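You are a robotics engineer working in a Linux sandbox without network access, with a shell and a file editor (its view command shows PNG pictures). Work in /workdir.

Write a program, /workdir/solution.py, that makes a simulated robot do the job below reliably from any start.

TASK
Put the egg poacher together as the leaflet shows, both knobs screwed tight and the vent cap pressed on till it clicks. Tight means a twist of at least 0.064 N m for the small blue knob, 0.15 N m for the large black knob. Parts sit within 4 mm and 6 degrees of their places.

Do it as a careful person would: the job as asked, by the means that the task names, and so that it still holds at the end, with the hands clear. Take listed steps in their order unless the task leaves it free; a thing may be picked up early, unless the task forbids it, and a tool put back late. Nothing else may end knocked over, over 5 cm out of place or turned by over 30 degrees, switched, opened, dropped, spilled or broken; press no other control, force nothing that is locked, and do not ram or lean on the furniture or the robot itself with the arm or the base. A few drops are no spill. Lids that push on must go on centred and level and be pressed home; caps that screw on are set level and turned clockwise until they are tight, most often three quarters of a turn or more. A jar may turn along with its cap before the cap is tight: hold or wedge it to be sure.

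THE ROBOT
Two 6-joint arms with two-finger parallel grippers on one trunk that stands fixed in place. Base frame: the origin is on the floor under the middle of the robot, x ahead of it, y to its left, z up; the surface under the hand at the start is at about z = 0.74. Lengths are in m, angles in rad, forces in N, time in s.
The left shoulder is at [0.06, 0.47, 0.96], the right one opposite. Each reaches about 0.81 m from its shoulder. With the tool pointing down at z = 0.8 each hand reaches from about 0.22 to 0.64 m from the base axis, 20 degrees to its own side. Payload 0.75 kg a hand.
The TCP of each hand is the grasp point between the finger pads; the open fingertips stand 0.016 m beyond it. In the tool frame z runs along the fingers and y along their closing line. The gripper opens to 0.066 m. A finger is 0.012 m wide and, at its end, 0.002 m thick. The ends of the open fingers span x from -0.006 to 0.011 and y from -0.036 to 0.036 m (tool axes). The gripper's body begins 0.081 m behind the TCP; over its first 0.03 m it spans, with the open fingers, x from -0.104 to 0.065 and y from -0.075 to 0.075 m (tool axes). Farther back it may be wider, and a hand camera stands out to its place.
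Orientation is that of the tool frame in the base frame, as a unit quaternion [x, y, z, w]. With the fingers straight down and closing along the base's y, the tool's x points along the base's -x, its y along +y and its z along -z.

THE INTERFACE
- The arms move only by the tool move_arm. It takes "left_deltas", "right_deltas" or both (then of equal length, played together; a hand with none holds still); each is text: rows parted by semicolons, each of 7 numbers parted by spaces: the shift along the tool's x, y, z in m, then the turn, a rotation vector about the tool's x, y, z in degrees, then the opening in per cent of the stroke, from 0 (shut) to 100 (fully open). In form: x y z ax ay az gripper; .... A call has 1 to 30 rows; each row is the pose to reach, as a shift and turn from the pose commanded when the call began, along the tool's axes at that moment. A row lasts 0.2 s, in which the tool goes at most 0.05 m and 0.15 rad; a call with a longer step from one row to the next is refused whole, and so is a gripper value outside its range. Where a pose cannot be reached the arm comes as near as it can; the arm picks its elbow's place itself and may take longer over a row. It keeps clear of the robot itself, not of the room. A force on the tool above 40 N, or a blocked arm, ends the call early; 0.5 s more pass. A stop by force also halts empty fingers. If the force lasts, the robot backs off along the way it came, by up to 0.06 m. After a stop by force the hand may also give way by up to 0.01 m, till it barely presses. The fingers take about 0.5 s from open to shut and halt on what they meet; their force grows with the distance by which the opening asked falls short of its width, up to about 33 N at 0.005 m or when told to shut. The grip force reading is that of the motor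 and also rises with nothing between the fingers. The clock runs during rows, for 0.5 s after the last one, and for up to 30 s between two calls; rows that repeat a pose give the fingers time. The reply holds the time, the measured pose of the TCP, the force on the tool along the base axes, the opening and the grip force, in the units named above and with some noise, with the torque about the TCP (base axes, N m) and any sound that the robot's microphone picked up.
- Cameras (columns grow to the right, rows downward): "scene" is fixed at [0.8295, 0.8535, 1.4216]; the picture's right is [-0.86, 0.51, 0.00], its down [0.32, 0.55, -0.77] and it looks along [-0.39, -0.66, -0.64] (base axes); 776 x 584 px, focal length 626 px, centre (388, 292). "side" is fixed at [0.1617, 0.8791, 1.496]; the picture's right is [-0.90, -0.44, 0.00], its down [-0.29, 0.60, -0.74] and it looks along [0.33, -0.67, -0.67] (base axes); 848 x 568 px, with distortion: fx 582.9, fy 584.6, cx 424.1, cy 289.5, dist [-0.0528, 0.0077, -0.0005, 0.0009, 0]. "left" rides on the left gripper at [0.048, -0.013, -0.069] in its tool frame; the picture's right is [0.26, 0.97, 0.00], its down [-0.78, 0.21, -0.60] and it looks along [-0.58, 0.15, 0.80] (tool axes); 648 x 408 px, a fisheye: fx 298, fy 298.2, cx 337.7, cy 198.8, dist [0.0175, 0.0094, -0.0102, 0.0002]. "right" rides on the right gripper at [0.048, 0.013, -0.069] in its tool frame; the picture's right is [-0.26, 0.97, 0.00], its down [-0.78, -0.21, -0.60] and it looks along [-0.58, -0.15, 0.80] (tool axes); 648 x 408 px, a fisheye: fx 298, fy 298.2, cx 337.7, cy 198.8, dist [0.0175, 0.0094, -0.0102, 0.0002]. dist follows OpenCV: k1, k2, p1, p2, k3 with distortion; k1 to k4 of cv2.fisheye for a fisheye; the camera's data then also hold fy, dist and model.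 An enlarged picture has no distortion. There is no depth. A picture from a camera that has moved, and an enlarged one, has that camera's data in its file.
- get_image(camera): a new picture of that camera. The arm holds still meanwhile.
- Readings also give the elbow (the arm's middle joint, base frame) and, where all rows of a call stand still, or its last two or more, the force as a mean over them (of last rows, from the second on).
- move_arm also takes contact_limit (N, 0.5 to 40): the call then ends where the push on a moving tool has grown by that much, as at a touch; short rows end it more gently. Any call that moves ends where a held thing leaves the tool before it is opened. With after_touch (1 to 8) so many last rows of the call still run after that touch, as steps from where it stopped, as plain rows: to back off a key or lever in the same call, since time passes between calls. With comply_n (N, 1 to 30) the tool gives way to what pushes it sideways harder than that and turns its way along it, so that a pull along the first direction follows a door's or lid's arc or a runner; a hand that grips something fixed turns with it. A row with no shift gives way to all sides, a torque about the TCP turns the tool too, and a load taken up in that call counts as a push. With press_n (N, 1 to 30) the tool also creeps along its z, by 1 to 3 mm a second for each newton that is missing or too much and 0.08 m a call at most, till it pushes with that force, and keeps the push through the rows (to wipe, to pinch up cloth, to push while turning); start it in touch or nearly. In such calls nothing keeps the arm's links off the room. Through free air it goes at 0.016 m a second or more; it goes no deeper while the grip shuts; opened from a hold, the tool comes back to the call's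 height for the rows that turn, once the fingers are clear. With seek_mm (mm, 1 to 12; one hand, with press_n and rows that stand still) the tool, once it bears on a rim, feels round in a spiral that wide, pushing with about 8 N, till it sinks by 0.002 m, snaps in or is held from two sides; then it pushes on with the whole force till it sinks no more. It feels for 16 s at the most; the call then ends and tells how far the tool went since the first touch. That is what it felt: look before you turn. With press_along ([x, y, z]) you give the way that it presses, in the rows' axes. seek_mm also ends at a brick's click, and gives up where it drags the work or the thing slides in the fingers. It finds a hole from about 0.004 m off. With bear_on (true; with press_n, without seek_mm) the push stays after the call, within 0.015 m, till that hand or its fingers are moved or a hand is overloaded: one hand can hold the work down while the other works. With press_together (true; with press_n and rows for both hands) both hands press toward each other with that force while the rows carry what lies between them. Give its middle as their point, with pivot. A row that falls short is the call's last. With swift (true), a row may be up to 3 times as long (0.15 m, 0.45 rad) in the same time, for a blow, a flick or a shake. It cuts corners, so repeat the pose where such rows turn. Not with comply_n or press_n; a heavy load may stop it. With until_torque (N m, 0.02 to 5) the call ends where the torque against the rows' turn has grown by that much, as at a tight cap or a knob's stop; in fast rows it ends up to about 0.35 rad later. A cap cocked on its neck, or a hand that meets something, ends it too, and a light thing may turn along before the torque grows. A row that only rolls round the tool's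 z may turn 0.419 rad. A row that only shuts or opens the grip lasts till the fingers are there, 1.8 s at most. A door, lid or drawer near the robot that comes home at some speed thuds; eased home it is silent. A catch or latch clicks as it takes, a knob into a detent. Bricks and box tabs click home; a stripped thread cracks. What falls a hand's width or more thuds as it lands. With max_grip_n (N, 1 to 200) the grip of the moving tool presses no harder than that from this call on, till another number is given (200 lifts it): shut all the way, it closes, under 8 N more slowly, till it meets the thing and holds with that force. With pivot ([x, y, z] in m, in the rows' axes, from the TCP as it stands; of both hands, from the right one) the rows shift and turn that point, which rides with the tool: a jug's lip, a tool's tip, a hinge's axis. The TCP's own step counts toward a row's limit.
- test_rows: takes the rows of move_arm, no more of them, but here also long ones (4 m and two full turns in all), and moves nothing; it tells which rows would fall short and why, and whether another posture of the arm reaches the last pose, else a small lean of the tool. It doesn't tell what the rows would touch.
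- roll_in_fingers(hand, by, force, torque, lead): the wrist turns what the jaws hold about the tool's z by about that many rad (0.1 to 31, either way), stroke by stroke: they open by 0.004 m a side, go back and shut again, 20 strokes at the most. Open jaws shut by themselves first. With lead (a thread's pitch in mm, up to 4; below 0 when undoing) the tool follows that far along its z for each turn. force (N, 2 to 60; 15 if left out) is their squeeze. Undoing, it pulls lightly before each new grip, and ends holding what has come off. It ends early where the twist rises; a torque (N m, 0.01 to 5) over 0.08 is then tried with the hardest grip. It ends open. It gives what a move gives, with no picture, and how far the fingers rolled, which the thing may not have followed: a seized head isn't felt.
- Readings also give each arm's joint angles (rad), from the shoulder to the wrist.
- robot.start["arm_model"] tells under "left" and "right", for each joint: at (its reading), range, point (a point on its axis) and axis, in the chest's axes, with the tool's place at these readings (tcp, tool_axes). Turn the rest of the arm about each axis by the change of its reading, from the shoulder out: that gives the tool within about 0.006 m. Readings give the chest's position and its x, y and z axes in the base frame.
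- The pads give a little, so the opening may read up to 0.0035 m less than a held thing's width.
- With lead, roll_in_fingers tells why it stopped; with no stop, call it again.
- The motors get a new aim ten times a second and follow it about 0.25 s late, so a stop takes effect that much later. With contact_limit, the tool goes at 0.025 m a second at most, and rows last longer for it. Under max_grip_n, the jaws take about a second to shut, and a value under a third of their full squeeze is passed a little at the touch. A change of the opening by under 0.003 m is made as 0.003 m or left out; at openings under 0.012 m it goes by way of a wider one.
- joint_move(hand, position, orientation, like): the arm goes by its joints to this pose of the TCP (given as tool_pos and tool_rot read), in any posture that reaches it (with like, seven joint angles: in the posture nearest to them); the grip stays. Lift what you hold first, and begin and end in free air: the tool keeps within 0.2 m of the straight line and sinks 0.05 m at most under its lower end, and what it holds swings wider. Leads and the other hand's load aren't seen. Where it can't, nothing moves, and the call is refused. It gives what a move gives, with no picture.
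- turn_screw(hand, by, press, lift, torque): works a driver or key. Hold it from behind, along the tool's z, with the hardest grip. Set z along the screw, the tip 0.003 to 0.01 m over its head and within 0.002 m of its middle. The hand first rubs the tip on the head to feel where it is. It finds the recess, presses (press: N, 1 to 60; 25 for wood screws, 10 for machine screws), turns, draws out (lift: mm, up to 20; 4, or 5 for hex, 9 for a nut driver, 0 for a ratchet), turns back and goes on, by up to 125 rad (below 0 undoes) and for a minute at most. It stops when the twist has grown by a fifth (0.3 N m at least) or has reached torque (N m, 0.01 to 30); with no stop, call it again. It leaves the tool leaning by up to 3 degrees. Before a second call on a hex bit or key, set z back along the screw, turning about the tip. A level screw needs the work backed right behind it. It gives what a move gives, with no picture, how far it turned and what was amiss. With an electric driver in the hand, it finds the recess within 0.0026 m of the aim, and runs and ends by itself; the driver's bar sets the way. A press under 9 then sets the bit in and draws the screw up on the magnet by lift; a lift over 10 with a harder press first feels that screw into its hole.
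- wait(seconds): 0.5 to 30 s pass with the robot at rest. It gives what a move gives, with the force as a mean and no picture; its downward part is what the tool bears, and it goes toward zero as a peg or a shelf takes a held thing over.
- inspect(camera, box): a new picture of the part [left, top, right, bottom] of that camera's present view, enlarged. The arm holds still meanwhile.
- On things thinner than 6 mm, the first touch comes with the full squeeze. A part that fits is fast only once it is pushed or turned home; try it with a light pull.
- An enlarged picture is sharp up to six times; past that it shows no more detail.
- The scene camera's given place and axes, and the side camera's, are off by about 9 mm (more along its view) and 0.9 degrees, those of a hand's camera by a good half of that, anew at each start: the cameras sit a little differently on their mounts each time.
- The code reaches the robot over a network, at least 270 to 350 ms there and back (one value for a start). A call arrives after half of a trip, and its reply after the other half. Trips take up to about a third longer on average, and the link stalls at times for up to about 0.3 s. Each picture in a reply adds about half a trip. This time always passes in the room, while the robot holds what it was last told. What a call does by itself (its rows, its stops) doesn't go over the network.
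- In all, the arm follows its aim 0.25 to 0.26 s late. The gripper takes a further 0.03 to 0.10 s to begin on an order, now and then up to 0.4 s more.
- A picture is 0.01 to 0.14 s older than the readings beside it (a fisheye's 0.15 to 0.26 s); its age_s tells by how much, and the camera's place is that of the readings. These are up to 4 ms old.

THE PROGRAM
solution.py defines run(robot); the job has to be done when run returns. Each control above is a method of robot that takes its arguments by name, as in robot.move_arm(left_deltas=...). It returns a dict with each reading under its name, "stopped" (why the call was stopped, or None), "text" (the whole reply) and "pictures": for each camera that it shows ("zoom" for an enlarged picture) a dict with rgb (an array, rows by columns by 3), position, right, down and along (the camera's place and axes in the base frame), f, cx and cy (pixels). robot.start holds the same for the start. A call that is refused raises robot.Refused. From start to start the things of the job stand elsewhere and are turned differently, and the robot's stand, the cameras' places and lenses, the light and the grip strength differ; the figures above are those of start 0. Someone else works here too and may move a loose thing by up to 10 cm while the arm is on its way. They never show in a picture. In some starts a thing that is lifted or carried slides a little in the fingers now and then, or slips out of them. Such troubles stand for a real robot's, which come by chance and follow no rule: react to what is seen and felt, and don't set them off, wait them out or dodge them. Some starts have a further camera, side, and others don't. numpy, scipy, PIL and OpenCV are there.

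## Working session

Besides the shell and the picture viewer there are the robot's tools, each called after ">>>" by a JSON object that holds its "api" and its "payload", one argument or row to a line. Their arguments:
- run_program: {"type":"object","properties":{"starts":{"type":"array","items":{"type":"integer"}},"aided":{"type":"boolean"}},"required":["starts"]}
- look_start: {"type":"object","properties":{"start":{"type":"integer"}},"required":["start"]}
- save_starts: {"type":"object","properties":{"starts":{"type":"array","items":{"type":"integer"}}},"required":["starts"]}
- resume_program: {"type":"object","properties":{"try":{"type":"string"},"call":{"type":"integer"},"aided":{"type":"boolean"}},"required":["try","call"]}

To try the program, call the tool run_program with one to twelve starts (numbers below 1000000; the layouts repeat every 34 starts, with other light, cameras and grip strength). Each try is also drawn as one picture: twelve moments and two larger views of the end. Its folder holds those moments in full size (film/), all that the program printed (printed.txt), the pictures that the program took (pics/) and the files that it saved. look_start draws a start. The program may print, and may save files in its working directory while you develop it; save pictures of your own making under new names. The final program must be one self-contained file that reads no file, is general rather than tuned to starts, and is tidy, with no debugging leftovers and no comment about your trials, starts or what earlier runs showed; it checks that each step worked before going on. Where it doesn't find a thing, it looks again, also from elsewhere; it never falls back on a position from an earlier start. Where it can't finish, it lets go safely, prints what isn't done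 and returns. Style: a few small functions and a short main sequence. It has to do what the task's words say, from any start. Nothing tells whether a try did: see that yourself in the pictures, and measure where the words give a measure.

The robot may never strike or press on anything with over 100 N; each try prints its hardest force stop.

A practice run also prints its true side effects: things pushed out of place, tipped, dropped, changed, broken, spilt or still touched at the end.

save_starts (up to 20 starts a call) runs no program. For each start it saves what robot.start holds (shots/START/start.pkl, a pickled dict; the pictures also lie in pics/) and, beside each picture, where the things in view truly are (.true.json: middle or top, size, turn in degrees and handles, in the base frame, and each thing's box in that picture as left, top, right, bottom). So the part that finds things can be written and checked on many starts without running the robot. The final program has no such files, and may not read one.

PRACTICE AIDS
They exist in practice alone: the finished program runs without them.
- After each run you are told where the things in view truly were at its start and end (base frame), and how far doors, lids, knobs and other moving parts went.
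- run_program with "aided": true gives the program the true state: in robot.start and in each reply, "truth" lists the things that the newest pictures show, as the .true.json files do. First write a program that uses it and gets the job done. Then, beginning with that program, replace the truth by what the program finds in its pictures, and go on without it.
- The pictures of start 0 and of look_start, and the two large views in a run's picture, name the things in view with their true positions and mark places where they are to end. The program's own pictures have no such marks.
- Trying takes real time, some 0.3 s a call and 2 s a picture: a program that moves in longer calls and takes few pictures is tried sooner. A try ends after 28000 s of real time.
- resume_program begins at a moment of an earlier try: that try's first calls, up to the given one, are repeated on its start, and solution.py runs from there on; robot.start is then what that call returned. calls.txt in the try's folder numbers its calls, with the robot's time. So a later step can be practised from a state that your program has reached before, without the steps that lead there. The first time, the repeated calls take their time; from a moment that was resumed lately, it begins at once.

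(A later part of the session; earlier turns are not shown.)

```bash
cd /workdir; cat src/d_bench.py src/e_handling.py
```

```text
# ---------------------------------------------------------------- the things on the table

SURVEY = ((0.33, 0.36, 0), (0.28, 0.10, 0), (0.44, 0.15, -20), (0.50, 0.30, -70),
          (0.54, 0.30, 20), (0.45, 0.35, 90), (0.52, 0.50, 20))
PARKING = (0.33, 0.45, 0)
TILTS = {CUP: (20, 40), COLLAR: (15,), BLUE_KNOB: (63, 90), BLACK_KNOB: (63, 90), CAP: (90,)}  # how a small part may lie (degrees)
ON_RIM = (  # how a large part may lie on the pan: its distance from the axis, its height (mm) and its tilt outward (degrees)
    (0, 52, 0), (-12, 59, 10), (-40, 55, 18), (50, 62, 0), (110, 45, 30), (145, 37, 24), (150, 54, 7), (185, 32, 19))
RELIEF = {  # x, y, radius, top (mm)
    PAN: [(102 * np.cos(yaw), 102 * np.sin(yaw), 4, 62) for yaw in YAWS], CARRIER: [(0, 0, 8, 22.5)],
    CUP: [(0, 0, 35, 29), (31.5, 0, 9, 49)], LID: [(0, 0, 60, 34), (0, 0, 7, 62), (56, 0, 10, 56.5)]}


@dataclass(eq=False)
class Thing:
    """A part as last seen. `moves` counts its moves, for it is a landmark only while it stays put."""
    part: Part
    pose: np.ndarray
    level: float = TABLE
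    votes: np.ndarray = 0.0
    moves: int = 0
    fitted: bool = False

    @property
    def xy(self):
        return self.pose[:2, 3]

    @property
    def yaw(self):
        return bearing(self.pose[:, 0])

    @property
    def place(self):
        return self.xy, self.level, self.yaw

    @property
    def top(self):
        return self.level + self.part.height * MM

    @property
    def aloft(self):
        return self.level > TABLE + 0.01

    @property
    def askew(self):
        return self.pose[2, 2] < 0.999

    @property
    def tumbled(self):
        return self.part in TIPPY and self.pose[2, 2] < 0.7

    @property
    def landmark(self):
        return self.part.name, self.moves

    @property
    def footprint(self):
        """Upright cylinders (x, y, radius, top) that enclose it."""
        handle = [[*apply(self.pose, np.array([r * MM, 0, 0]))[:2], 0.016, self.top] for r in range(115, 240, 15)]
        return np.array([[*self.xy, self.part.radius, self.top]] + handle * (self.part is PAN))

    @property
    def relief(self):
        """Cylinders for only what stands out of it, between which the fingers may reach."""
        tops = [[*apply(self.pose, np.array([x, y, 0]) * MM)[:2], r * MM, self.level + z * MM] for x, y, r, z in RELIEF.get(self.part, ())]
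        return np.vstack([*tops, self.footprint[bool(tops):]])

    def moved_to(self, xy, level, yaw):
        """Expect it at a new place, and turned about like this."""
        self.pose, self.level, self.moves = upright(xy, level, yaw), level, self.moves + 1
        firmness = 5 if self.fitted or self.part is PAN else 0.25
        self.votes = 0.02 * np.cos(YAWS - yaw) ** 15 - firmness * (abs(wrap(YAWS - yaw)) > 30 * DEG)

    def vote(self, view):
        """Let a view have its say on which way the thing is turned."""
        if self.part.period:
            nearness = min(1, 0.25 / norm(self.pose[:3, 3] - view.camera[:3, 3]))
            self.votes = self.votes + yaw_votes(view, self.part, self.pose[:3, 3]) * nearness ** 2
            if self.votes.max() > 0.06:
                self.pose = upright(self.xy, self.pose[2, 3], elected(self.votes))

    def update(self, view, fit):
        if self.askew:
            self.pose = fit.pose
            return
        self.pose = upright(fit.xy, fit.pose[2, 3], self.yaw)
        self.vote(view)
        if self.part is CARRIER and abs(wrap(fit.yaw - self.yaw, CARRIER.period)) < 3 * DEG:
            self.pose = upright(fit.xy, fit.pose[2, 3], fit.yaw)


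def gap(cylinders, others):
    """The least free distance between two sets of footprints."""
    return (norm(cylinders[:, None, :2] - others[:, :2]) - cylinders[:, 2:3] - others[:, 2]).min()


def swept(cylinders, shift):
    """The footprints that these pass through on a straight shift."""
    return np.vstack([cylinders + np.r_[share * shift, 0, 0] for share in np.linspace(0, 1, 21)])


class Bench:
    """Both arms and all the parts. `busy` is the arm over the table, `witness` the one that last saw the pan."""

    def __init__(self, robot):
        self.left, self.right = self.arms = Arm(robot, "left"), Arm(robot, "right")
        self.things, self.busy, self.witness = [], None, None
        self.places, self.room, self.reserved = np.zeros((0, 2)), np.zeros(0), np.zeros((0, 4))

    def __getitem__(self, part):
        return next(thing for thing in self.things if thing.part is part)

    @property
    def stack(self):
        return [thing for thing in self.things if thing.fitted]

    def footprints(self, spared, fine=False):
        return np.vstack([thing.relief if fine else thing.footprint for thing in self.things if thing is not spared])

    def use(self, arm):
        """Park the other arm, so that this one has the table to itself."""
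        if self.busy not in (None, arm):
            self.busy.travel(overlook(self.busy, *PARKING), opening=STROKE)
        self.busy = arm
        return arm


def overlook(arm, x, y, yaw):
    side = np.sign(arm.shoulder[1])
    return frame([x, side * y, TABLE + 0.26], rot(side * yaw * DEG * UP) @ rot([0, 10 * DEG, 0]) @ DOWN)


def sweep(bench, arm, turn):
    """Pictures of this arm's half of the table."""
    views = []
    for x, y, yaw in SURVEY:
        bench.use(arm).travel(overlook(arm, x, y, yaw + turn), opening=STROKE)
        views.append(arm.look())
    return views


def calibrate_on(arm, views):
    for _ in range(2):
        arm.sightings = []
        for view in views:
            for part, fit in find_large(view).items():
                arm.note(view, fit, (part.name, 0), TABLE)
        arm.calibrate()
        for view in views:
            arm.place_view(view)


def identify(views, parts, known=()):
    """Things for these parts, at the places that most views agree on and that nothing else claims."""
    claims, things = [], []
    for part in set(parts):
        seen = [(view, fit) for view in views for fit in find(view, part)]
        for _, first in seen:
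            near = [(view, fit) for view, fit in seen if norm(fit.xy - first.xy) < 0.025]
            claims.append((sum(credit(view, part, fit) for view, fit in near), part, near))
    for _, part, near in sorted(claims, key=lambda claim: -claim[0]):
        thing = Thing(part, np.eye(4))
        for view, fit in sorted(near, key=lambda pair: pair[1].quality):
            thing.update(view, fit)
        wanted = sum(other.part is part for other in things) < parts.count(part)
        if wanted and all(gap(thing.footprint[:1], other.footprint) > -0.02 for other in (*known, *things)):
            things.append(thing)
    return things


def map_table(views, things):
    """Places on the table and how far each lies from its edge or from anything unknown."""
    grid = np.stack(np.broadcast_arrays(*np.ix_(*(np.arange(*span, 0.01) for span in AREA.T)), TABLE), -1)
    table = sum(bare_table(view, grid) for view in views) > 0
    for x, y, radius, _ in np.vstack([thing.footprint for thing in things]):
        table |= norm(grid[..., :2] - [x, y]) < radius + 0.02
    table = cv2.morphologyEx(np.pad(table.astype(np.uint8), 3), cv2.MORPH_CLOSE, np.ones((3, 3)))
    room = cv2.distanceTransform(table, cv2.DIST_L2, 5)[3:-3, 3:-3] * 0.01
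    return grid[..., :2].reshape(-1, 2), room.ravel()


def survey(bench):
    """Calibrate both arms and find every part, looking from new stations until none is missing."""
    parts = [part for part in LARGE + SMALL for _ in range(part.count)]
    views = {arm: [] for arm in bench.arms}
    for turn in (0, 30, -30):
        for arm in bench.arms:
            views[arm] += sweep(bench, arm, turn)
            calibrate_on(arm, views[arm])
        bench.things = identify(sum(views.values(), []), parts)
        if len(bench.things) == len(parts):
            bench.places, bench.room = map_table(sum(views.values(), []), bench.things)
            return
    raise Failure("not all the parts are in sight")


def vicinity(thing, slack):
    return thing.xy + np.array([[-slack], [slack]])


def unclaimed(bench, thing, point, within=0.015):
    """Whether no other thing that looks like this one is known to stand at this point, given with or without height."""
    part = thing.part
    return all(norm(point - other.pose[:len(point), 3]) > within for other in bench.things if norm(other.xy - thing.xy) > 0.02
               and (other.part.colour is part.colour or {part, other.part} <= set(LARGE)))


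def sight(bench, arm, thing, view, slack, least=0.15):
    """Update a thing from a view in which it stands within `slack` of where it was; False if too little shows."""
    part, far = thing.part, slack > 0.01
    guess = thing.pose if thing.askew else upright(thing.xy, thing.level, thing.yaw)
    fit = fit_part(view, part, guess, min(slack, 6 * MM), not thing.askew)
    fits = [fit] if fit.match > (0.45 if far or fit.shown < 0.15 else 0.2) and fit.shown > (0.45 if far else least) else []
    if far:
        found = find(view, part, vicinity(thing, slack), thing.level, bare=not (thing.fitted or thing.aloft))
        fits += [fit for fit in found if unclaimed(bench, thing, fit.xy, max(part.radius, 0.025))]
    if not fits:
        return False
    fit = max(fits, key=lambda fit: fit.match - norm(fit.xy - thing.xy))
    if norm(fit.xy - thing.xy) > 0.02:
        thing.moved_to(fit.xy, thing.level, thing.yaw)
    if part in LARGE and fit.match > 0.4 and not (thing.askew or (part is LID and thing.aloft)):
        seen = inverse(view.camera) @ fit.pose
        arm.note(view, fit, thing.landmark, thing.level)
        arm.calibrate()
        arm.place_view(view)
        fit.pose = view.camera @ seen
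    thing.update(view, fit)
    return True


def must_see(bench, arm, thing, view, slack):
    yaw = thing.yaw
    seen = sight(bench, arm, thing, view, slack)
    thing.fitted &= seen
    if not seen or (thing.part in (PAN, CUP) and abs(wrap(thing.yaw - yaw)) > 25 * DEG):
        raise Failure(f"the {thing.part.name} is not as it was")


def shift_stack(bench, shift, spared=None):
    for thing in bench.stack:
        if thing is not spared:
            thing.pose = frame(thing.pose[:3, 3] + np.r_[shift, 0], thing.pose[:3, :3])


def sight_stack(bench, arm, view, slack):
    """Update all that is fitted from the rim of the pan or the lid, then from the collar; False if neither shows."""
    rim, collar = bench[LID if bench[LID].fitted else PAN], bench[COLLAR]
    for thing in bench.stack:
        if thing.part in SMALL and thing.top > rim.top:
            view.hide_part(thing.part, thing.pose)
    seen = False
    for mark, within, least in [(rim, slack, 0.05)] + [(collar, 2 * MM, 0.35)] * collar.fitted:
        before = mark.xy
        if sight(bench, arm, mark, view, within, least):
            shift_stack(bench, mark.xy - before, spared=mark)
            bench.witness, seen = arm, True
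    return seen


def inspect_stack(bench, arm, turn=0):
    """Find the pan anew from above, looking along its handle or swung round by `turn` degrees."""
    pan = bench[PAN]
    yaw = pan.yaw + turn * DEG
    point = np.r_[pan.xy, TABLE + 0.23] - 0.05 * heading(yaw)
    bench.use(arm).travel(arm.raised(arm.reaching(point, yaw), 0), TABLE + 0.21, STROKE)
    view = arm.look()
    if not (sight_stack(bench, arm, view, 6 * MM) or sight_stack(bench, arm, view, 0.13)):
        raise Failure("the pan is not where it was")
    if bench[LID].fitted:
        pan.pose = upright(bench[LID].xy, bench[LID].pose[2, 3] - bench[LID].level + TABLE, pan.yaw)
        pan.vote(view)
    return view


def look_at(bench, arm, thing, turn):
    """A view of a thing from above, with the camera swung round it by `turn` degrees."""
    way = np.pi if by_platform(thing.xy) else arm.outward(thing.xy)
    yaw, others = way + turn * DEG, bench.footprints(thing)
    highest = others[norm(others[:, :2] - thing.xy) < others[:, 2] + 0.08, 3].max(initial=TABLE)
    height, aside = (TABLE + 0.25 - thing.level, 0.05) if thing.part in LARGE else (0.13, 0.02)
    height = max(height, highest + 0.08 - thing.level)
    for lean in np.array([0, 10, 20, 30]) * DEG:
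        pose = backed(leaning(np.r_[thing.xy, thing.level] - aside * heading(yaw), yaw, lean, way), height / np.cos(lean))
        if arm.solve(pose) is not None:
            break
    bench.use(arm).travel(arm.raised(pose, 0), max(pose[2, 3], TABLE + 0.17), STROKE)
    return arm.look()


def postures(bench, thing, views):
    """Poses in which a small thing might rest, on the table or on others, where two views agree on something like it."""
    part = thing.part
    around = YAWS[::5 if part in TIPPY else 15]
    attitudes = [(0, 0)] + [(0, np.pi)] * (part in TIPPY) + [(yaw, tilt * DEG) for tilt in TILTS[part] for yaw in around]
    for level in TABLE + np.array([0, 15, 40, 65, 90, 115]) * MM:
        doubt = np.diag([0, 0, 0.01, 0.15, 0.15, 0]) ** 2 * (level > TABLE)
        found = np.vstack([candidates(view, part, vicinity(thing, 0.13), level) for view in views])
        for index, xy in enumerate(found):
            near = norm(found - xy) < 0.012
            if near.sum() > 1 and near.argmax() == index and unclaimed(bench, thing, np.r_[xy, level]):
                for attitude in attitudes[:None if part in TIPPY or level > TABLE else 1]:
                    yield resting(part, found[near].mean(0), *attitude, level), doubt


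def leanings(bench, thing):
    """Poses near where it was in which a large thing might lie on the pan's rim."""
    for distance, height, tilt in ON_RIM:
        for yaw in np.linspace(0, 2 * np.pi, int(abs(distance) / 7 + tilt / 2 + 1), endpoint=False):
            pose = frame(np.r_[bench[PAN].xy, TABLE + height * MM] + distance * MM * heading(yaw), tilted(yaw, tilt * DEG))
            if norm(pose[:2, 3] - thing.xy) < 0.15:
                yield pose, np.diag([0.01, 0.01, 0.005, 0.06, 0.06, 0]) ** 2


def locate(bench, thing, views, least):
    """Find how a thing rests near where it was; False if nothing there matches it by the least merit."""
    part, best, found = thing.part, least, None
    for guess, doubt in leanings(bench, thing) if part in LARGE else postures(bench, thing, views):
        pose, merit = fit_views(views, part, guess, doubt)
        merit *= 0.85 if doubt.any() else 1
        if merit > best and (pose[2, 3] < TABLE + 0.068 if part in LARGE else unclaimed(bench, thing, pose[:3, 3])):
            best, found = merit, pose
    if found is None:
        return False
    tilt = np.arccos(np.clip(found[2, 2], -1, 1))
    level = found[2, 3] + part.lowest(tilt)
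    thing.moved_to(found[:2, 3], level if level > TABLE + 0.01 else TABLE, thing.yaw)
    thing.votes = 0.0
    if tilt > max(3 * MM / part.radius, 3 * DEG):
        thing.pose = frame(found[:3, 3], tilted(bearing(found[:, 2]), tilt))
        if part is CUP:
            thing.pose = thing.pose @ upright((0, 0), 0, elected(sum(tab_votes(view.within(thing.pose), 0) for view in views)))
< truncated lines 333-344 >
...= min(bench.arms, key=lambda arm: norm(thing.xy - arm.shoulder[:2]))
    views, seen = [], False
    for turn in (0, 70, -70):
        views.append(look_at(bench, arm, thing, turn))
        if thing.part in SMALL or lies_flat(bench, thing):
            seen |= sight(bench, arm, thing, views[-1], 0.13)
    if lies_flat(bench, thing):
        return seen
    likely = locate(bench, thing, views, least) or (thing.part is CARRIER and thing.aloft)
    return likely and sum(sight(bench, arm, thing, view, 3 * MM) for view in views) > 0


def search(bench, thing):
    """Find a loose thing anew: near where it was, else all over the table, else on the pan."""
    last = thing.place
    if examine(bench, thing, last, 0.48):
        return
    views = [view for arm in bench.arms for view in sweep(bench, arm, 15)]
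    found = identify(views, [thing.part] * 2, [other for other in bench.things if other is not thing])
    trials = [(guess.place, 0.42) for guess in found] + [(last, 0.36)]
    if thing.part is not PAN:
        trials.append(((bench[PAN].xy, TABLE, 0), 0.25 if thing.part is CUP else 0.36))
    if not any(examine(bench, thing, *trial) for trial in trials):
        thing.moved_to(*last)
        raise Failure(f"the {thing.part.name} is nowhere in sight")


# ---------------------------------------------------------------- handling

GRIPS = {  # part: height of the grip, width between the pads (mm), pads' offset from the roll axis
    CARRIER: (9, 16, 3), LID: (52.5, 14, 3), CUP: (42, 4, 3), COLLAR: (6, 50, 3),
    BLUE_KNOB: (12, 24, 0), BLACK_KNOB: (19, 36, 0), CAP: (9, 18, 2)}
PAD = 10.8 * MM
SHIFTS = (  # how a load may shift in the hand: along and about the tool's axes, downward, and the match it must gain
    ((1, 0.4, 1), (0.01, 0.01, 0.01), 0, 0), ((1, 0.4, 1), (0.01, 0.01, 0.01), 5, 0.03),
    ((2.5, 0.8, 2.5), (0.03, 0.12, 0.05), 0, 0.06), ((6, 2, 6), (0.07, 0.3, 0.12), 0, 0.15))
BODY = np.array([[x, y, -81] for x in (-30, 30) for y in (-75, -40, 40, 75)]
                + [[x, y, z] for x, z in ((-104, -81), (-65, -81), (65, -62), (40, -62)) for y in (-30, 0, 30)]) * MM


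def gape(part):
    return min(STROKE, (GRIPS[part][1] + 20) * MM)


def pinches(thing, outward, by_rim):
    """Points at which the pads can meet on a thing, each with the direction of the squeeze.

    A cup's rim is taken beside the tab: on its near side, or on its high side if the cup is askew.
    """
    height, start = GRIPS[thing.part][0] * UP, bearing(-thing.pose[2]) if thing.askew else outward - thing.yaw
    if by_rim:
        sides = heading(start + np.arange(120, 241, 15) * DEG)
        local = [(30.5 * side + 23 * UP, side * np.cos(15 * DEG) - UP * np.sin(15 * DEG)) for side in sides if side[0] < 0.6]
    elif thing.part is CUP:
        local = [(31.5 * heading(0) + height, heading(0))]
    else:
        local = [(height, side) for side in heading(start + np.arange(0, 180, 15) * DEG)]
    return [(apply(thing.pose, point * MM), thing.pose[:3, :3] @ squeeze) for point, squeeze in local]


def grips(arm, thing, lean, by_rim):
    """Tool poses that lean outward or toward the platform by this angle, each with the pose that the squeeze gives the thing.

    Only a cup may be tipped by the squeeze, and only away from the table.
    """
    for way in (arm.outward(thing.xy), np.pi)[:2 if by_platform(thing.xy, 0.13) else 1]:
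        for (point, squeeze), side in product(pinches(thing, way, by_rim), (-1, 1)):
            tool = leaning(point + 4 * MM * np.sin(lean) * UP, bearing(squeeze) - side * np.pi / 2, lean, way)
            tip = np.cross(squeeze, side * tool[:3, 1])
            squeezed = frame(point, rot(tip)) @ frame(-point) @ thing.pose
            if norm(tip) < 3 * DEG or (thing.part is CUP and squeezed[2, 3] > thing.pose[2, 3] - 2 * MM):
                yield tool @ frame([-GRIPS[thing.part][2] * MM, 0, -PAD]), squeezed


def hand_points(tool, opening):
    fingers = [finger_corners(opening, side, length) for side in (-1, 1) for length in np.arange(0, 0.08, 0.015)]
    return apply(tool, np.vstack(fingers + [BODY]))


def off_platform(points):
    return (points[:, ::2] - PLATFORM).max(1).min()


def clearance(bench, tool, thing):
    """How far the open hand stays from the furniture and from the things other than this one."""
    points = hand_points(tool, gape(thing.part))
    x, y, radius, top = bench.footprints(thing, fine=thing.aloft).T
    beside = norm(points[:, None, :2] - np.c_[x, y]) - radius
    body = points[-len(BODY):]
    leaflet = 0.72 + 0.3 * (body[:, 2] - TABLE) - body[:, 0] + np.maximum(0, abs(body[:, 1] - 0.2) - 0.33)
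    return min(np.maximum(beside, points[:, 2:] - top).min(), body[:, 2].min() - TABLE, leaflet.min(), off_platform(points))


def reaches(arm, tool):
    """Joint angles at a tool pose if the arm has room to come and go there, also by its own reckoning; else None."""
    joints = arm.solve_all([tool, backed(tool, 0.03), lifted(tool, 0.01)])
    if joints is None or joints[:, 4].min() < 0.17 or abs(joints[:, 3]).max() > 1:
        return None
    return joints[0] if off_platform(hand_points(arm.chain(joints[0])[0], STROKE)) > 9 * MM else None


def best_grip(bench, arms, thing, most_lean, margin, suits=None, by_rim=False):
    """The most upright grip, clear by this margin, that reaches a thing and suits its seat; or None.

    A grip is an arm, its tool's pose in the thing's frame and the held thing's pose in the tool's.
    """
    for lean in np.arange(0, most_lean + 1, 4) * DEG:
        for arm in arms:
            options = []
            for tool, squeezed in grips(arm, thing, lean, by_rim):
                q = reaches(arm, tool)
                free = -1 if q is None else clearance(bench, tool, thing)
                if free > margin and (thing.part in SMALL or q[2] > 0.55):
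                    held = inverse(tool) @ squeezed
                    merit = min(free, 0.02) / 0.01 - abs(q[5]) - abs(q[3]) + min(q[2], 0.7) - 20 * thing.askew * held[2, 2]
                    options.append((merit, inverse(thing.pose) @ tool, held))
            for _, grip, held in sorted(options, key=lambda option: -option[0]):
                if suits is None or suits(arm, held):
                    return arm, grip, held
    return None


def workable(bench, arm, tool, thing, margin=6 * MM):
    return clearance(bench, tool, thing) > margin + 5 * MM and reaches(arm, tool) is not None


def slanted(part, pose, lean=38 * DEG, roll=0.0):
    """The tool pose across a tumbled part, with the hand leaning toward the part's top."""
    axes = rot(pose[:3, 1] * lean) @ rot((bearing(pose[:, 1]) - np.pi / 2 + roll) * UP) @ DOWN
    point = apply(pose, GRIPS[part][0] * MM * UP) + 4 * MM * np.sin(lean) * UP
    return frame(point, axes) @ frame([-3.5 * MM, 0, -PAD])


def righting_grip(bench, arms, thing, margin):
    """A leaning grip that can give a tumbled thing a quarter turn, else any that can move it; or None."""
    for attitude in [()] + [(lean * DEG, roll) for lean in (0, 15, -15, 30, -30) for roll in (0, np.pi)]:
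        for arm in arms:
            for spin in YAWS[::10] if thing.pose[2, 2] < -0.7 else [0]:
                pose = thing.pose @ upright((0, 0), 0, spin)
                tool = slanted(thing.part, pose, *attitude)
                if workable(bench, arm, tool, thing, margin):
                    return arm, inverse(thing.pose) @ tool, inverse(tool) @ pose
    return None


def pick(bench, thing, choose):
    """Steer the fingers round a thing and lift it a little. choose(arms) gives an arm and a grip."""
    part, choice = thing.part, choose(bench.arms)
    if choice is None:
        raise Failure(f"no grip reaches the {part.name}")
    arm, grip, _ = choice
    for back in (0.1, 0.075, 0.05):
        above = arm.raised(backed(thing.pose @ grip, back), thing.level + (0.17 if part in LARGE else 0.13))
        if arm.solve(above) is not None:
            break
    bench.use(arm).travel(above, opening=STROKE)
    must_see(bench, arm, thing, arm.look(), 6 * MM if thing.aloft or thing.askew else 0.03)
    _, grip, held = choose([arm]) or choice
    if arm.solve(thing.pose @ grip, spare=0.1) is None:
        raise Failure(f"the {part.name} is out of reach now")
    arm.travel(arm.raised(backed(thing.pose @ grip, 0.045), 0), above[2, 3])
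    must_see(bench, arm, thing, arm.look(), 5 * MM)
    arm.settle(arm.raised(backed(thing.pose @ grip, 0.045), 0), 3 * MM)
    arm.move(backed(thing.pose @ grip, 0.025), opening=gape(part))
    sight(bench, arm, thing, arm.look(), 2 * MM, 0.25)
    arm.trim(backed(thing.pose @ grip, 0.01))
    arm.settle(thing.pose @ grip)
    arm.load, arm.held = thing, inverse(arm.tool) @ thing.pose @ grip @ held
    arm.held[1, 3] = held[1, 3]
    close_on(arm, thing)
    clear = arm.raised(lifted(arm.tool, 0.02), 0)
    for _ in range(3):
        if arm.tool[2, 3] < clear[2, 3] - 8 * MM:
            arm.move(clear)
    measure_load(arm, arm.look())
    return arm


def holds(arm, part):
    return bool(arm.read("opening") > (GRIPS[part][1] * 0.8 - 2) * MM)


def check_grip(arm, part):
    if not holds(arm, part):
        raise Failure(f"the {part.name} is not in the hand")


def close_on(arm, thing):
    arm.grip(0)
    thing.fitted &= holds(arm, thing.part)
    check_grip(arm, thing.part)


def measure_load(arm, view):
    """Measure anew how the load lies in the hand, allowing for a slide, and blank it out of the view."""
    part, guess = arm.load.part, arm.tool @ arm.held
    check_grip(arm, part)
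    to_part = shift_matrix(guess[:3, 3] - apply(arm.tool, PAD * UP)) @ np.kron(np.eye(2), arm.tool[:3, :3])
    best = 0.3
    for along, about, down, cost in SHIFTS * (part is not LID):
        spread = to_part @ np.diag([*np.multiply(along, MM), *about]) ** 2 @ to_part.T + np.diag(np.eye(6)[2] * down * MM) ** 2
        fit = fit_edges(view, lambda pose: outline(part, view, pose, details=not arm.load.askew),
                        guess, spread, 4 + 6 * max(*along, down), part.rough * MM)
        if fit.match - cost > best:
            best, arm.held = fit.match - cost, inverse(arm.tool) @ fit.pose
    view.hide_part(part, arm.tool @ arm.held)
    return view


def holding_at(arm, pose):
    """The tool pose that puts the load at this pose."""
    return pose @ inverse(arm.held)


def carry(bench, arm, pose):
    """Take the load to a pose, just high enough to clear what lies on the way."""
    now, part = arm.tool @ arm.held, arm.load.part
    width = max(part.radius, 0.04 + 0.16 * norm(arm.tool[:2, 2]))
    way = swept(np.array([[*now[:2, 3], width, 0]]), (pose - now)[:2, 3])
    tops = [cylinder[3] for cylinder in bench.footprints(arm.load) if gap(way, cylinder[None]) < 0.02]
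    highest = max([PLATFORM[1] if by_platform(now[:, 3]) else TABLE, *tops])
    arm.travel(arm.raised(holding_at(arm, pose), 0), highest + 0.035 + arm.tool[2, 3] - now[2, 3])


def off(arm, pose):
    """How far the load is from this pose."""
    return (arm.tool @ arm.held - pose)[:3, 3]


def descend(arm, pose):
    """Lower the load in short steps until it is at this pose or rests on something."""
    height = off(arm, pose)[2]
    while height > -2 * MM and off(arm, pose)[2] < height + 5.5 * MM:
        height = max(height - 4 * MM, -2.5 * MM)
        arm.trim(holding_at(arm, lifted(pose, height)), learn=0)


def release(arm):
    """Take the strain out of the arm, so that it doesn't spring, and open: a little from a cup, wide from the rest."""
    width = arm.read("opening")
    arm.bear(2)
    arm.grip(min(STROKE, width + (11 if width < 8 * MM else 26) * MM))


def withdraw(arm):
    arm.move(arm.raised(backed(arm.tool, 0.025), 0), arm.raised(backed(arm.tool, 0.05), 0))


def let_go(arm, level):
    """Leave the load where it rests."""
    pose = arm.tool @ arm.held
    arm.load.moved_to(pose[:2, 3], level, bearing(pose[:, 0]))
    release(arm)
    arm.load = None
    withdraw(arm)


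def free_places(bench, arm, least_reach):
    """Clear places on the table for the load: near ones first, and those where it can be taken again upright."""
    thing, places = arm.load, bench.places
    others = np.vstack([bench.footprints(thing), bench.reserved])
    free = np.minimum(bench.room, (norm(places[:, None] - others[:, :2]) - others[:, 2]).min(1)) - thing.part.radius
    reach = norm(places - arm.shoulder[:2]) + 0.03 * (thing.part is CUP)
    cost = norm(places - thing.xy) + 4 * np.maximum(0, 0.04 - free) + 6 * np.maximum(0, reach - 0.55)
    usable = (free > 0.012) & (reach > least_reach) & (reach < 0.74) & ~by_platform(places.T)
    return places[usable][np.argsort(cost[usable])]


def standing_poses(bench, arm):
    """Poses on the table for a load that stood upright."""
    thing, fingers = arm.load, holding_at(arm, upright((0, 0), 0))[:3, 2]
    for xy in free_places(bench, arm, max(0.3, 0.17 + 0.62 * np.arccos(min(1, -fingers[2]))))[:300]:
        for turn in (arm.outward(thing.xy) - thing.yaw, bearing(fingers)):
            yield upright(xy, TABLE, arm.outward(xy) - turn)


def righted_poses(bench, arm):
    """Poses on the table for a tumbled load: upright or nearly so, else such that the next grip can turn it."""
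    thing, places = arm.load, free_places(bench, arm, 0.33)[:900:15]
    for tilt in np.array([6, 12, 90, 96, 102, 180]) * DEG:
        for xy in places:
            for pose in (resting(thing.part, xy, yaw, tilt) for yaw in YAWS[::8]):
                if tilt < 1 or workable(bench, arm, slanted(thing.part, pose), thing):
                    yield pose


def put_down(bench, arm):
    """Set the load down at the best free place, or else where it came from."""
    thing = arm.load
    poses = (righted_poses if thing.tumbled else standing_poses)(bench, arm)
    pose = next((pose for pose in poses if workable(bench, arm, holding_at(arm, pose), thing)), None)
    pose, level = (thing.pose, thing.level) if pose is None else (pose, TABLE)
    carry(bench, arm, lifted(pose, 0.025))
    measure_load(arm, arm.look())
    arm.settle(arm.raised(holding_at(arm, lifted(pose, 0.008)), 0), 3 * MM)
    descend(arm, frame(pose[:3, 3] + off(arm, pose) * [1, 1, 0], pose[:3, :3]))
    let_go(arm, level)


def any_grip(bench, arms, thing):
    """A grip that can move a thing: with a leaning hand if it lies far off, with little room if it lies hemmed in."""
    for margin in np.array([6, 1, -4, -12]) * MM:
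        if thing.tumbled:
            choice = righting_grip(bench, arms, thing, margin)
        else:
            choice = (best_grip(bench, arms, thing, 32, margin)
                      or (thing.part is CUP and best_grip(bench, arms, thing, 56, margin, by_rim=True))
                      or best_grip(bench, arms, thing, 56, margin))
        if choice:
            return choice
    return None


def set_aside(bench, thing):
    """Move a thing to a free place on the table within upright reach."""
    put_down(bench, pick(bench, thing, lambda arms: any_grip(bench, arms, thing)))
```

```bash
cd /workdir; cat src/f_task.py src/g_run.py
```

```text
# ---------------------------------------------------------------- the pan

WORK = np.array([0.32, 0.03])


def hook(arm, centre, pull):
    """The tool pose with open fingers against the inside of the pan's wall, on the side of the pull."""
    tip = np.r_[centre + 80 * MM * pull, TABLE + 0.036]
    pose = arm.reaching(tip + 0.016 * UP, bearing(-pull))
    return frame(tip - 0.016 * pose[:3, 2], pose[:3, :3])


def in_the_way(bench, pan):
    """The things that the pan would run into on its way to the work place."""
    bench.reserved = swept(pan.footprint, WORK - pan.xy)
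    blocking = []
    for thing in bench.things:
        own = pan.footprint[:1 if thing.part is LID else None]
        closest = gap(thing.footprint, swept(own, WORK - pan.xy))
        if thing is not pan and closest < min(0.012, gap(thing.footprint, own) - 0.003):
            blocking.append(thing)
    return sorted(blocking, key=lambda thing: thing.part.radius)


def drag_pan(bench, pan):
    """Hook the fingers into the pan and draw it to the work place."""
    pull = (WORK - pan.xy) / norm(WORK - pan.xy)
    arm = min(bench.arms, key=lambda arm: max(norm(xy + 0.08 * pull - arm.shoulder[:2]) for xy in (pan.xy, WORK)))
    bench.use(arm).travel(arm.raised(hook(arm, pan.xy, pull), TABLE + 0.19), opening=STROKE)
    must_see(bench, arm, pan, arm.look(), 0.03)
    pull = (WORK - pan.xy) / norm(WORK - pan.xy)
    start = hook(arm, pan.xy - 0.012 * pull, pull)
    arm.move(arm.raised(lifted(start, 0.045), 0), start, opening=0.03)
    arm.move(hook(arm, WORK - min(0.01, norm(WORK - pan.xy)) * pull, pull), speed=0.3)
    arm.trim(hook(arm, WORK, pull), learn=0)
    end = hook(arm, WORK - 0.012 * pull, pull)
    arm.move(end, arm.raised(end, TABLE + 0.08))
    arm.move(arm.raised(end, TABLE + 0.19), opening=STROKE)
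    pan.moved_to(WORK, TABLE, pan.yaw)
    must_see(bench, arm, pan, arm.look(), 0.06)


def bring_pan(bench, pan):
    """Clear the way and bring the pan to where both hands can work upright."""
    for _ in range(4):
        if norm(WORK - pan.xy) < 8 * MM:
            pan.fitted = True
            return
        for thing in in_the_way(bench, pan):
            persist(bench, thing, set_aside)
        drag_pan(bench, pan)
    raise Failure("the pan doesn't come to the work place")


# ---------------------------------------------------------------- assembly

SEATS = {  # part: what it sits on, its foot's distance from that one's axis and its height on it, its way in (mm)
    CARRIER: (PAN, 0, 46, 16), BLUE_KNOB: (CARRIER, 0, 14.5, 8), CUP: (CARRIER, 56, -23.5, 26),
    LID: (PAN, 0, 56, 6), COLLAR: (LID, 0, 46, 16), BLACK_KNOB: (LID, 0, 54, 8), CAP: (VENT, 0, 48.5, 8)}
TWISTS = {BLUE_KNOB: 0.064, BLACK_KNOB: 0.15}
MOST_LEAN = {CUP: 32, BLUE_KNOB: 0, BLACK_KNOB: 0}
TRIES = 8


def seats(bench, part):
    """The poses that the part may end in."""
    base, radius, height, _ = SEATS[part]
    if part is CUP:
        poses = [upright(heading(turn) * radius * MM, height * MM, turn) for turn in np.arange(45, 360, 90) * DEG]
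    else:
        poses = [upright((0, 0), height * MM, turn) for turn in np.arange(0, 6.28, part.period or 10 * DEG)]
    taken = [thing.xy for thing in bench.stack if thing.part is part]
    return [pose for pose in bench[base].pose @ np.array(poses) if all(norm(xy - pose[:2, 3]) > 0.03 for xy in taken)]


def seat_level(bench, part):
    base, _, height, _ = SEATS[part]
    return bench[base].level + height * MM


def over_seat(bench, part, xy):
    ready = any(thing.part is SEATS[part][0] for thing in bench.stack)
    return ready and any(norm(seat[:2, 3] - xy) < 0.025 for seat in seats(bench, part))


def tipped(arm, pose, lean):
    """A pose leaning a little toward the shoulder, which lengthens the arm's reach."""
    return nudged(pose, np.r_[0, 0, 0, np.cross(heading(arm.outward(pose[:, 3])), UP) * lean])


def awkwardness(bench, arm, part, seat, tool, roll):
    """Cups fill the left side first, the cap keeps the lid's middle in view and knobs need room to turn."""
    if part is CUP:
        over = arm.load is not None and norm(off(arm, seat)[:2]) < 0.035
        return -norm(seat[:2, 3] - bench.right.shoulder[:2]) - over
    if part is CAP:
        return -tool[:3, 0] @ bench[VENT].pose[:3, 0]
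    return abs(roll + ROLL) if part in TWISTS else abs(roll)


def best_seat(bench, arm, part, held):
    """The seat that suits a part held like this best; None if none is in reach."""
    options = []
    for seat in seats(bench, part):
        for lean in np.array([0, 3, 6] if part is CUP else [0]) * DEG:
            pose = tipped(arm, seat, lean)
            tool = pose @ inverse(held)
            joints = arm.solve_all([tool, lifted(tool, (SEATS[part][3] + 5) * MM)])
            if joints is not None and tool[2, 2] < -np.cos(24 * DEG):
                options.append((awkwardness(bench, arm, part, seat, tool, joints[0] @ arm.clockwise), len(options), pose))
                break
    return min(options)[2] if options else None


def fetch(bench, thing):
    """Take a thing in a grip that also reaches its seat; first bring it nearer if there is no such grip."""
    def choose(arms):
        return best_grip(bench, arms, thing, MOST_LEAN.get(thing.part, 20), -0.02 if thing.aloft else 6 * MM,
                         lambda arm, held: best_seat(bench, arm, thing.part, held) is not None)

    for _ in range(4):
        choice = choose(bench.arms)
        if choice:
            break
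        set_aside(bench, thing)
    if choice and thing.part in LARGE:
        for turn in (90, 0):
            inspect_stack(bench, choice[0], turn)
    elif choice and choice[0] is not bench.witness:
        inspect_stack(bench, choice[0])
    return pick(bench, thing, choose)


def sight_base(bench, arm, part, view):
    """Update what a part sits on, and with it all that is fitted; False if the view doesn't tell where that is."""
    base = bench[SEATS[part][0]]
    seen = sight_stack(bench, arm, view, 3 * MM)
    if base.part is CARRIER:
        base.vote(view)
        return sight(bench, arm, base, view, 2 * MM) or seen
    return sight(bench, arm, base, view, 3 * MM, 0.35) if base.part is VENT else seen


def seat_of_load(bench, arm, within=1.0):
    seat = best_seat(bench, arm, arm.load.part, arm.held)
    if seat is None or norm(off(arm, seat)[:2]) > within:
        raise Failure(f"the seat of the {arm.load.part.name} is out of reach")
    return seat


def offer(bench, arm):
    """Hold the load just above the way in to its seat, steered by the camera; returns the seat's pose."""
    part = arm.load.part
    base, way_in = bench[SEATS[part][0]], SEATS[part][3] * MM
    seen = part in LARGE
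    if seen:
        shift_stack(bench, arm.landmarks.get(base.landmark, base.xy) - base.xy)
    carry(bench, arm, lifted(seat_of_load(bench, arm), way_in + 0.025))
    for height in (0.009, 0.004):
        view = measure_load(arm, arm.look())
        seen |= part in SMALL and sight_base(bench, arm, part, view)
        seat = seat_of_load(bench, arm, 0.05)
        arm.settle(holding_at(arm, lifted(seat, way_in + height)), 0.7 * MM)
    if not seen:
        raise Failure(f"the {base.part.name} doesn't show")
    return seat


def sink(arm, newtons):
    """Bear down until the hand sinks no more."""
    for _ in range(5):
        before = arm.tool[2, 3]
        arm.bear(newtons)
        if arm.tool[2, 3] > before - 1.5 * MM:
            return


def feel_in(arm, seat, width):
    """Bear lightly on the load and feel round its seat for the way in."""
    sink(arm, 4)
    arm.stir(-off(arm, seat)[:2], width)
    sink(arm, 4)


def lower(bench, arm, seat):
    """Lower the load into its seat, feeling round where it catches or might; True if it is down.

    The lid is left to sink the last bit by itself, so that the hand doesn't shake the cups through it.
    """
    part = arm.load.part
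    seat, down = lifted(seat, 5.5 * MM * (part is LID)), (2.2 if part is CAP else 3.2) * MM
    descend(arm, seat)
    for attempt, width in enumerate([3.5, 5] if part is CAP else [4, 6, 8]):
        if off(arm, seat)[2] > down or (part in (COLLAR, CAP) and not attempt):
            feel_in(arm, seat, width * MM)
    return off(arm, seat)[2] < down or "snap" in arm.heard


def on_stud(bench, arm):
    """Whether the held knob stays on its stud's axis while the waist pushes it to either side."""
    part, offsets = arm.load.part, []
    push = np.eye(6)[0] * (4 * MM / arm.reach(arm.q) + arm.play(arm.q)[0] / 2)
    for change in (push, -2 * push):
        arm.glide(change, 3)
        sight_base(bench, arm, part, measure_load(arm, arm.look()))
        offsets.append(off(arm, bench[SEATS[part][0]].pose)[:2])
    arm.glide(push, 3)
    return norm(offsets).max() < 4.5 * MM and norm(offsets[0] - offsets[1]) < 3.5 * MM


def start_thread(bench, arm, seat):
    """Set a knob on its stud and give it a first turn; True if it has caught, else it is turned back."""
    descend(arm, lifted(seat, 6 * MM))
    feel_in(arm, seat, 3.5 * MM)
    if off(arm, seat)[2] > 8.5 * MM:
        feel_in(arm, seat, 6 * MM)
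    if off(arm, seat)[2] > 10 * MM:
        return False
    arm.bear(10)
    before = arm.q @ arm.clockwise
    arm.roll(2 * ROLL, until_torque=0.1)
    arm.bear(2)
    caught = on_stud(bench, arm)
    if not caught:
        arm.roll(before - arm.q @ arm.clockwise - 0.1)
    return caught


def set_in(bench, arm):
    """Bring the load into its seat, offering it anew where it misses; returns the seat's pose."""
    part, arm.heard = arm.load.part, ""
    for _ in range(3):
        seat = offer(bench, arm)
        if (start_thread if part in TWISTS else lower)(bench, arm, seat):
            return seat
    raise Failure(f"the {part.name} doesn't go in")


def check_seated(bench, arm, thing):
    """Look from above whether a thing sits in its place."""
    part = thing.part
    arm.move(arm.raised(arm.tool, max(thing.level + 0.11, TABLE + 0.2)), opening=STROKE)
    view = arm.look()
    must_see(bench, arm, thing, view, 3 * MM)
    view.hide_part(part, thing.pose)
    sight_base(bench, arm, part, view)
    if min(norm(seat[:2, 3] - thing.xy) for seat in seats(bench, part)) > (14 if part is LID else 8) * MM:
        raise Failure(f"the {part.name} doesn't sit in its place")


def stirred_up(bench):
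    for thing in bench.stack:
        thing.moved_to(*thing.place)


def install(bench, thing):
    if not atop_stud(bench, thing):
        set_in(bench, fetch(bench, thing))
    elif not retake(bench, thing):
        set_in(bench, bench.busy)
    arm = bench.busy
    flats = bearing(arm.tool[:, 0])
    let_go(arm, seat_level(bench, thing.part))
    stirred_up(bench)
    if thing.part in TWISTS:
        thing.moved_to(bench[SEATS[thing.part][0]].xy, thing.level, flats)
    else:
        check_seated(bench, arm, thing)
    thing.fitted = True


# ---------------------------------------------------------------- the knobs and the cap

def knob_grip(arm, knob, way=1):
    """The upright tool pose on a knob's flats with the most room to turn this way; None if there is none."""
    height = knob.level + (GRIPS[knob.part][0] + 1) * MM + PAD
    tools = [upright(knob.xy, height, knob.yaw + turn) @ frame(0, DOWN) for turn in np.arange(0, 360, 90) * DEG]
    tools = [tool for tool in tools if arm.solve_all([tool]) is not None]
    return min(tools, key=lambda tool: way * arm.solve(tool) @ arm.clockwise, default=None)


def approach_knob(bench, knob, way=1):
    """Bring an open hand over a knob on its stud."""
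    arm = next((arm for arm in (bench.busy, *bench.arms) if knob_grip(arm, knob) is not None), None)
    if arm is None:
        raise Failure(f"the {knob.part.name} is out of reach")
    if arm is not bench.witness:
        inspect_stack(bench, arm)
    bench.use(arm).travel(arm.raised(lifted(knob_grip(arm, knob, way), 0.045), 0), opening=STROKE)
    base = bench[SEATS[knob.part][0]]
    if not sight_base(bench, arm, knob.part, arm.look()):
        raise Failure(f"the {base.part.name} doesn't show")
    knob.moved_to(base.xy, knob.level, knob.yaw)
    return arm


def take_knob(arm, knob, way=1):
    tool = knob_grip(arm, knob, way)
    if tool is None:
        raise Failure(f"the {knob.part.name} is out of reach")
    arm.move(tool)
    arm.settle(tool, 1.5 * MM)
    close_on(arm, knob)


def atop_stud(bench, thing):
    return (thing.part in TWISTS and over_seat(bench, thing.part, thing.xy)
            and thing.level > seat_level(bench, thing.part) - 3 * MM and not thing.askew)


def retake(bench, knob):
    """Take a knob that has fallen on its stud without lifting it, and give it a first turn; True if it has caught."""
    knob.level = seat_level(bench, knob.part)
    arm = approach_knob(bench, knob)
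    take_knob(arm, knob)
    arm.load, arm.held = knob, inverse(arm.tool) @ lifted(knob.pose, 6 * MM)
    measure_load(arm, arm.look())
    return start_thread(bench, arm, knob.pose)


def turn_knob(bench, knob, angle, newtons, **options):
    """Take a knob, turn it clockwise while bearing on it, and open again; True if nothing stopped it."""
    arm = bench.busy
    take_knob(arm, knob, np.sign(angle))
    arm.bear(newtons)
    free = arm.roll(angle, **options)
    release(arm)
    shift_stack(bench, arm.tool[:2, 3] - knob.xy)
    knob.moved_to(knob.xy, knob.level, bearing(arm.tool[:, 0]))
    return free


def tighten(bench, knob):
    """Turn a knob slowly, bearing on it so that the work doesn't turn along; True if it is tight."""
    return not turn_knob(bench, knob, 1.2, 20, until_torque=TWISTS[knob.part] + 0.17)


def screw_tight(bench, knob):
    arm = approach_knob(bench, knob)
    for _ in range(16):
        if not turn_knob(bench, knob, 2 * ROLL, 12, until_torque=0.07) and tighten(bench, knob):
            withdraw(arm)
            return
    raise Failure(f"the {knob.part.name} doesn't get tight")


def skew(bench, knob):
    """How far the part under a knob is turned from the pan's handle."""
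    base = bench[SEATS[knob.part][0]]
    stirred_up(bench)
    base.votes = 0.0
    for turn in (30, -30):
        sight_base(bench, bench.busy, knob.part, inspect_stack(bench, bench.busy, turn))
    return wrap(base.yaw - bench[PAN].yaw, base.part.period)


def fasten(bench, knob):
    """Screw a knob tight; then, with its weight taken off, turn the part under it until it lines up with the handle."""
    screw_tight(bench, knob)
    for _ in range(4):
        angle = skew(bench, knob)
        if abs(angle) < 2.5 * DEG:
            return
        arm = approach_knob(bench, knob, np.sign(angle))
        turn_knob(bench, knob, angle, -4)
        if not tighten(bench, knob):
            raise Failure(f"the {knob.part.name} has come loose")
        withdraw(arm)
    raise Failure(f"the {SEATS[knob.part][0].name} doesn't line up with the handle")


def fingertips_on(arm, cap):
    """The tool pose with the shut fingertips on the middle of the cap's top."""
    top = cap.pose[:3, 3] + CAP.height * MM * UP
    axes = arm.reaching(top + 0.016 * UP, bearing(-arm.tool[:, 0]))[:3, :3]
    return frame(top, axes) @ frame(-finger_corners(0, 1, 0)[:2].mean(0))


def press_home(bench, cap):
    """Unless the cap has snapped on already, press on its top ever harder until it does."""
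    arm = bench.busy
    if "snap" in arm.heard:
        return
    for height in (0.05, 0.02):
        arm.travel(arm.raised(lifted(fingertips_on(arm, cap), height), 0), opening=STROKE)
        must_see(bench, arm, cap, arm.look(), 3 * MM)
    arm.grip(0)
    arm.settle(lifted(fingertips_on(arm, cap), 4 * MM))
    arm.trim(fingertips_on(arm, cap), learn=0)
    for newtons in range(5, 50, 5):
        if "snap" not in arm.heard:
            sink(arm, newtons)
    arm.bear(0)
    withdraw(arm)
    if "snap" not in arm.heard:
        raise Failure("the vent cap doesn't click")


# ---------------------------------------------------------------- the job

def note_fall(bench, arm):
    """Expect a load that has left the hand right below it: in its seat if it was over that, else on the table."""
    thing, pose = arm.load, arm.tool @ arm.held
    level = seat_level(bench, thing.part) if over_seat(bench, thing.part, pose[:2, 3]) else TABLE
    thing.moved_to(pose[:2, 3], level, bearing(pose[:, 0]))


def free_hand(bench):
    """Set down what the busy hand still holds and raise the open hand."""
    arm = bench.busy
    for _ in range(2):
        if arm.load and holds(arm, arm.load.part):
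            with suppress(Failure):
                put_down(bench, arm)
    if arm.load:
        note_fall(bench, arm)
    if arm.asked == 0:
        release(arm)
    arm.load = None
    arm.move(arm.raised(arm.tool, TABLE + 0.2))


def recover(bench, thing):
    """Free the hand and find a thing anew; stand it on the table if it lies askew or astray on others."""
    was_held = bench.busy.load is thing
    free_hand(bench)
    bench.witness = None
    if thing.fitted or (was_held and atop_stud(bench, thing)):
        inspect_stack(bench, bench.busy)
        return
    for _ in range(5):
        search(bench, thing)
        if not thing.askew and (not thing.aloft or over_seat(bench, thing.part, thing.xy)):
            return
        set_aside(bench, thing)
    raise Failure(f"the {thing.part.name} doesn't stand up")


def persist(bench, thing, step):
    """Try a step on a thing several times, recovering after each failure."""
    for attempt in range(TRIES):
        try:
            if attempt:
                recover(bench, thing)
            return step(bench, thing)
        except Failure as trouble:
            print(f"Trying again, as {trouble}.")
    raise Failure(f"the {thing.part.name} could not be handled")


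def in_order(bench, parts):
    return [thing for part in parts
            for thing in sorted(bench.things, key=lambda thing: norm(thing.xy - bench.left.shoulder[:2])) if thing.part is part]


def assemble(bench, thing):
    """Set a thing in its seat, unless it is there already, and make it fast."""
    if thing.part is CAP and bench.things[-1].part is not VENT:
        lid = bench[LID]
        bench.things.append(Thing(VENT, lid.pose @ frame([56 * MM, 0, 0]), lid.level, fitted=True))
    if not thing.fitted:
        install(bench, thing)
    if thing.part in TWISTS:
        fasten(bench, thing)
    elif thing.part is CAP:
        press_home(bench, thing)


def run(robot):
    bench = Bench(robot)
    try:
        survey(bench)
        persist(bench, bench[PAN], bring_pan)
        for thing in in_order(bench, SEATS):
            persist(bench, thing, assemble)
        print("The egg poacher is put together.")
    except Failure as trouble:
        missing = [thing.part.name for thing in bench.things if not thing.fitted]
        print(f"Not done, as {trouble}. Not fitted: {', '.join(missing) or 'nothing'}.")
    try:
        free_hand(bench)
        bench.use(None)
    except Failure as trouble:
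        print(f"The hand is not clear, as {trouble}.")
```

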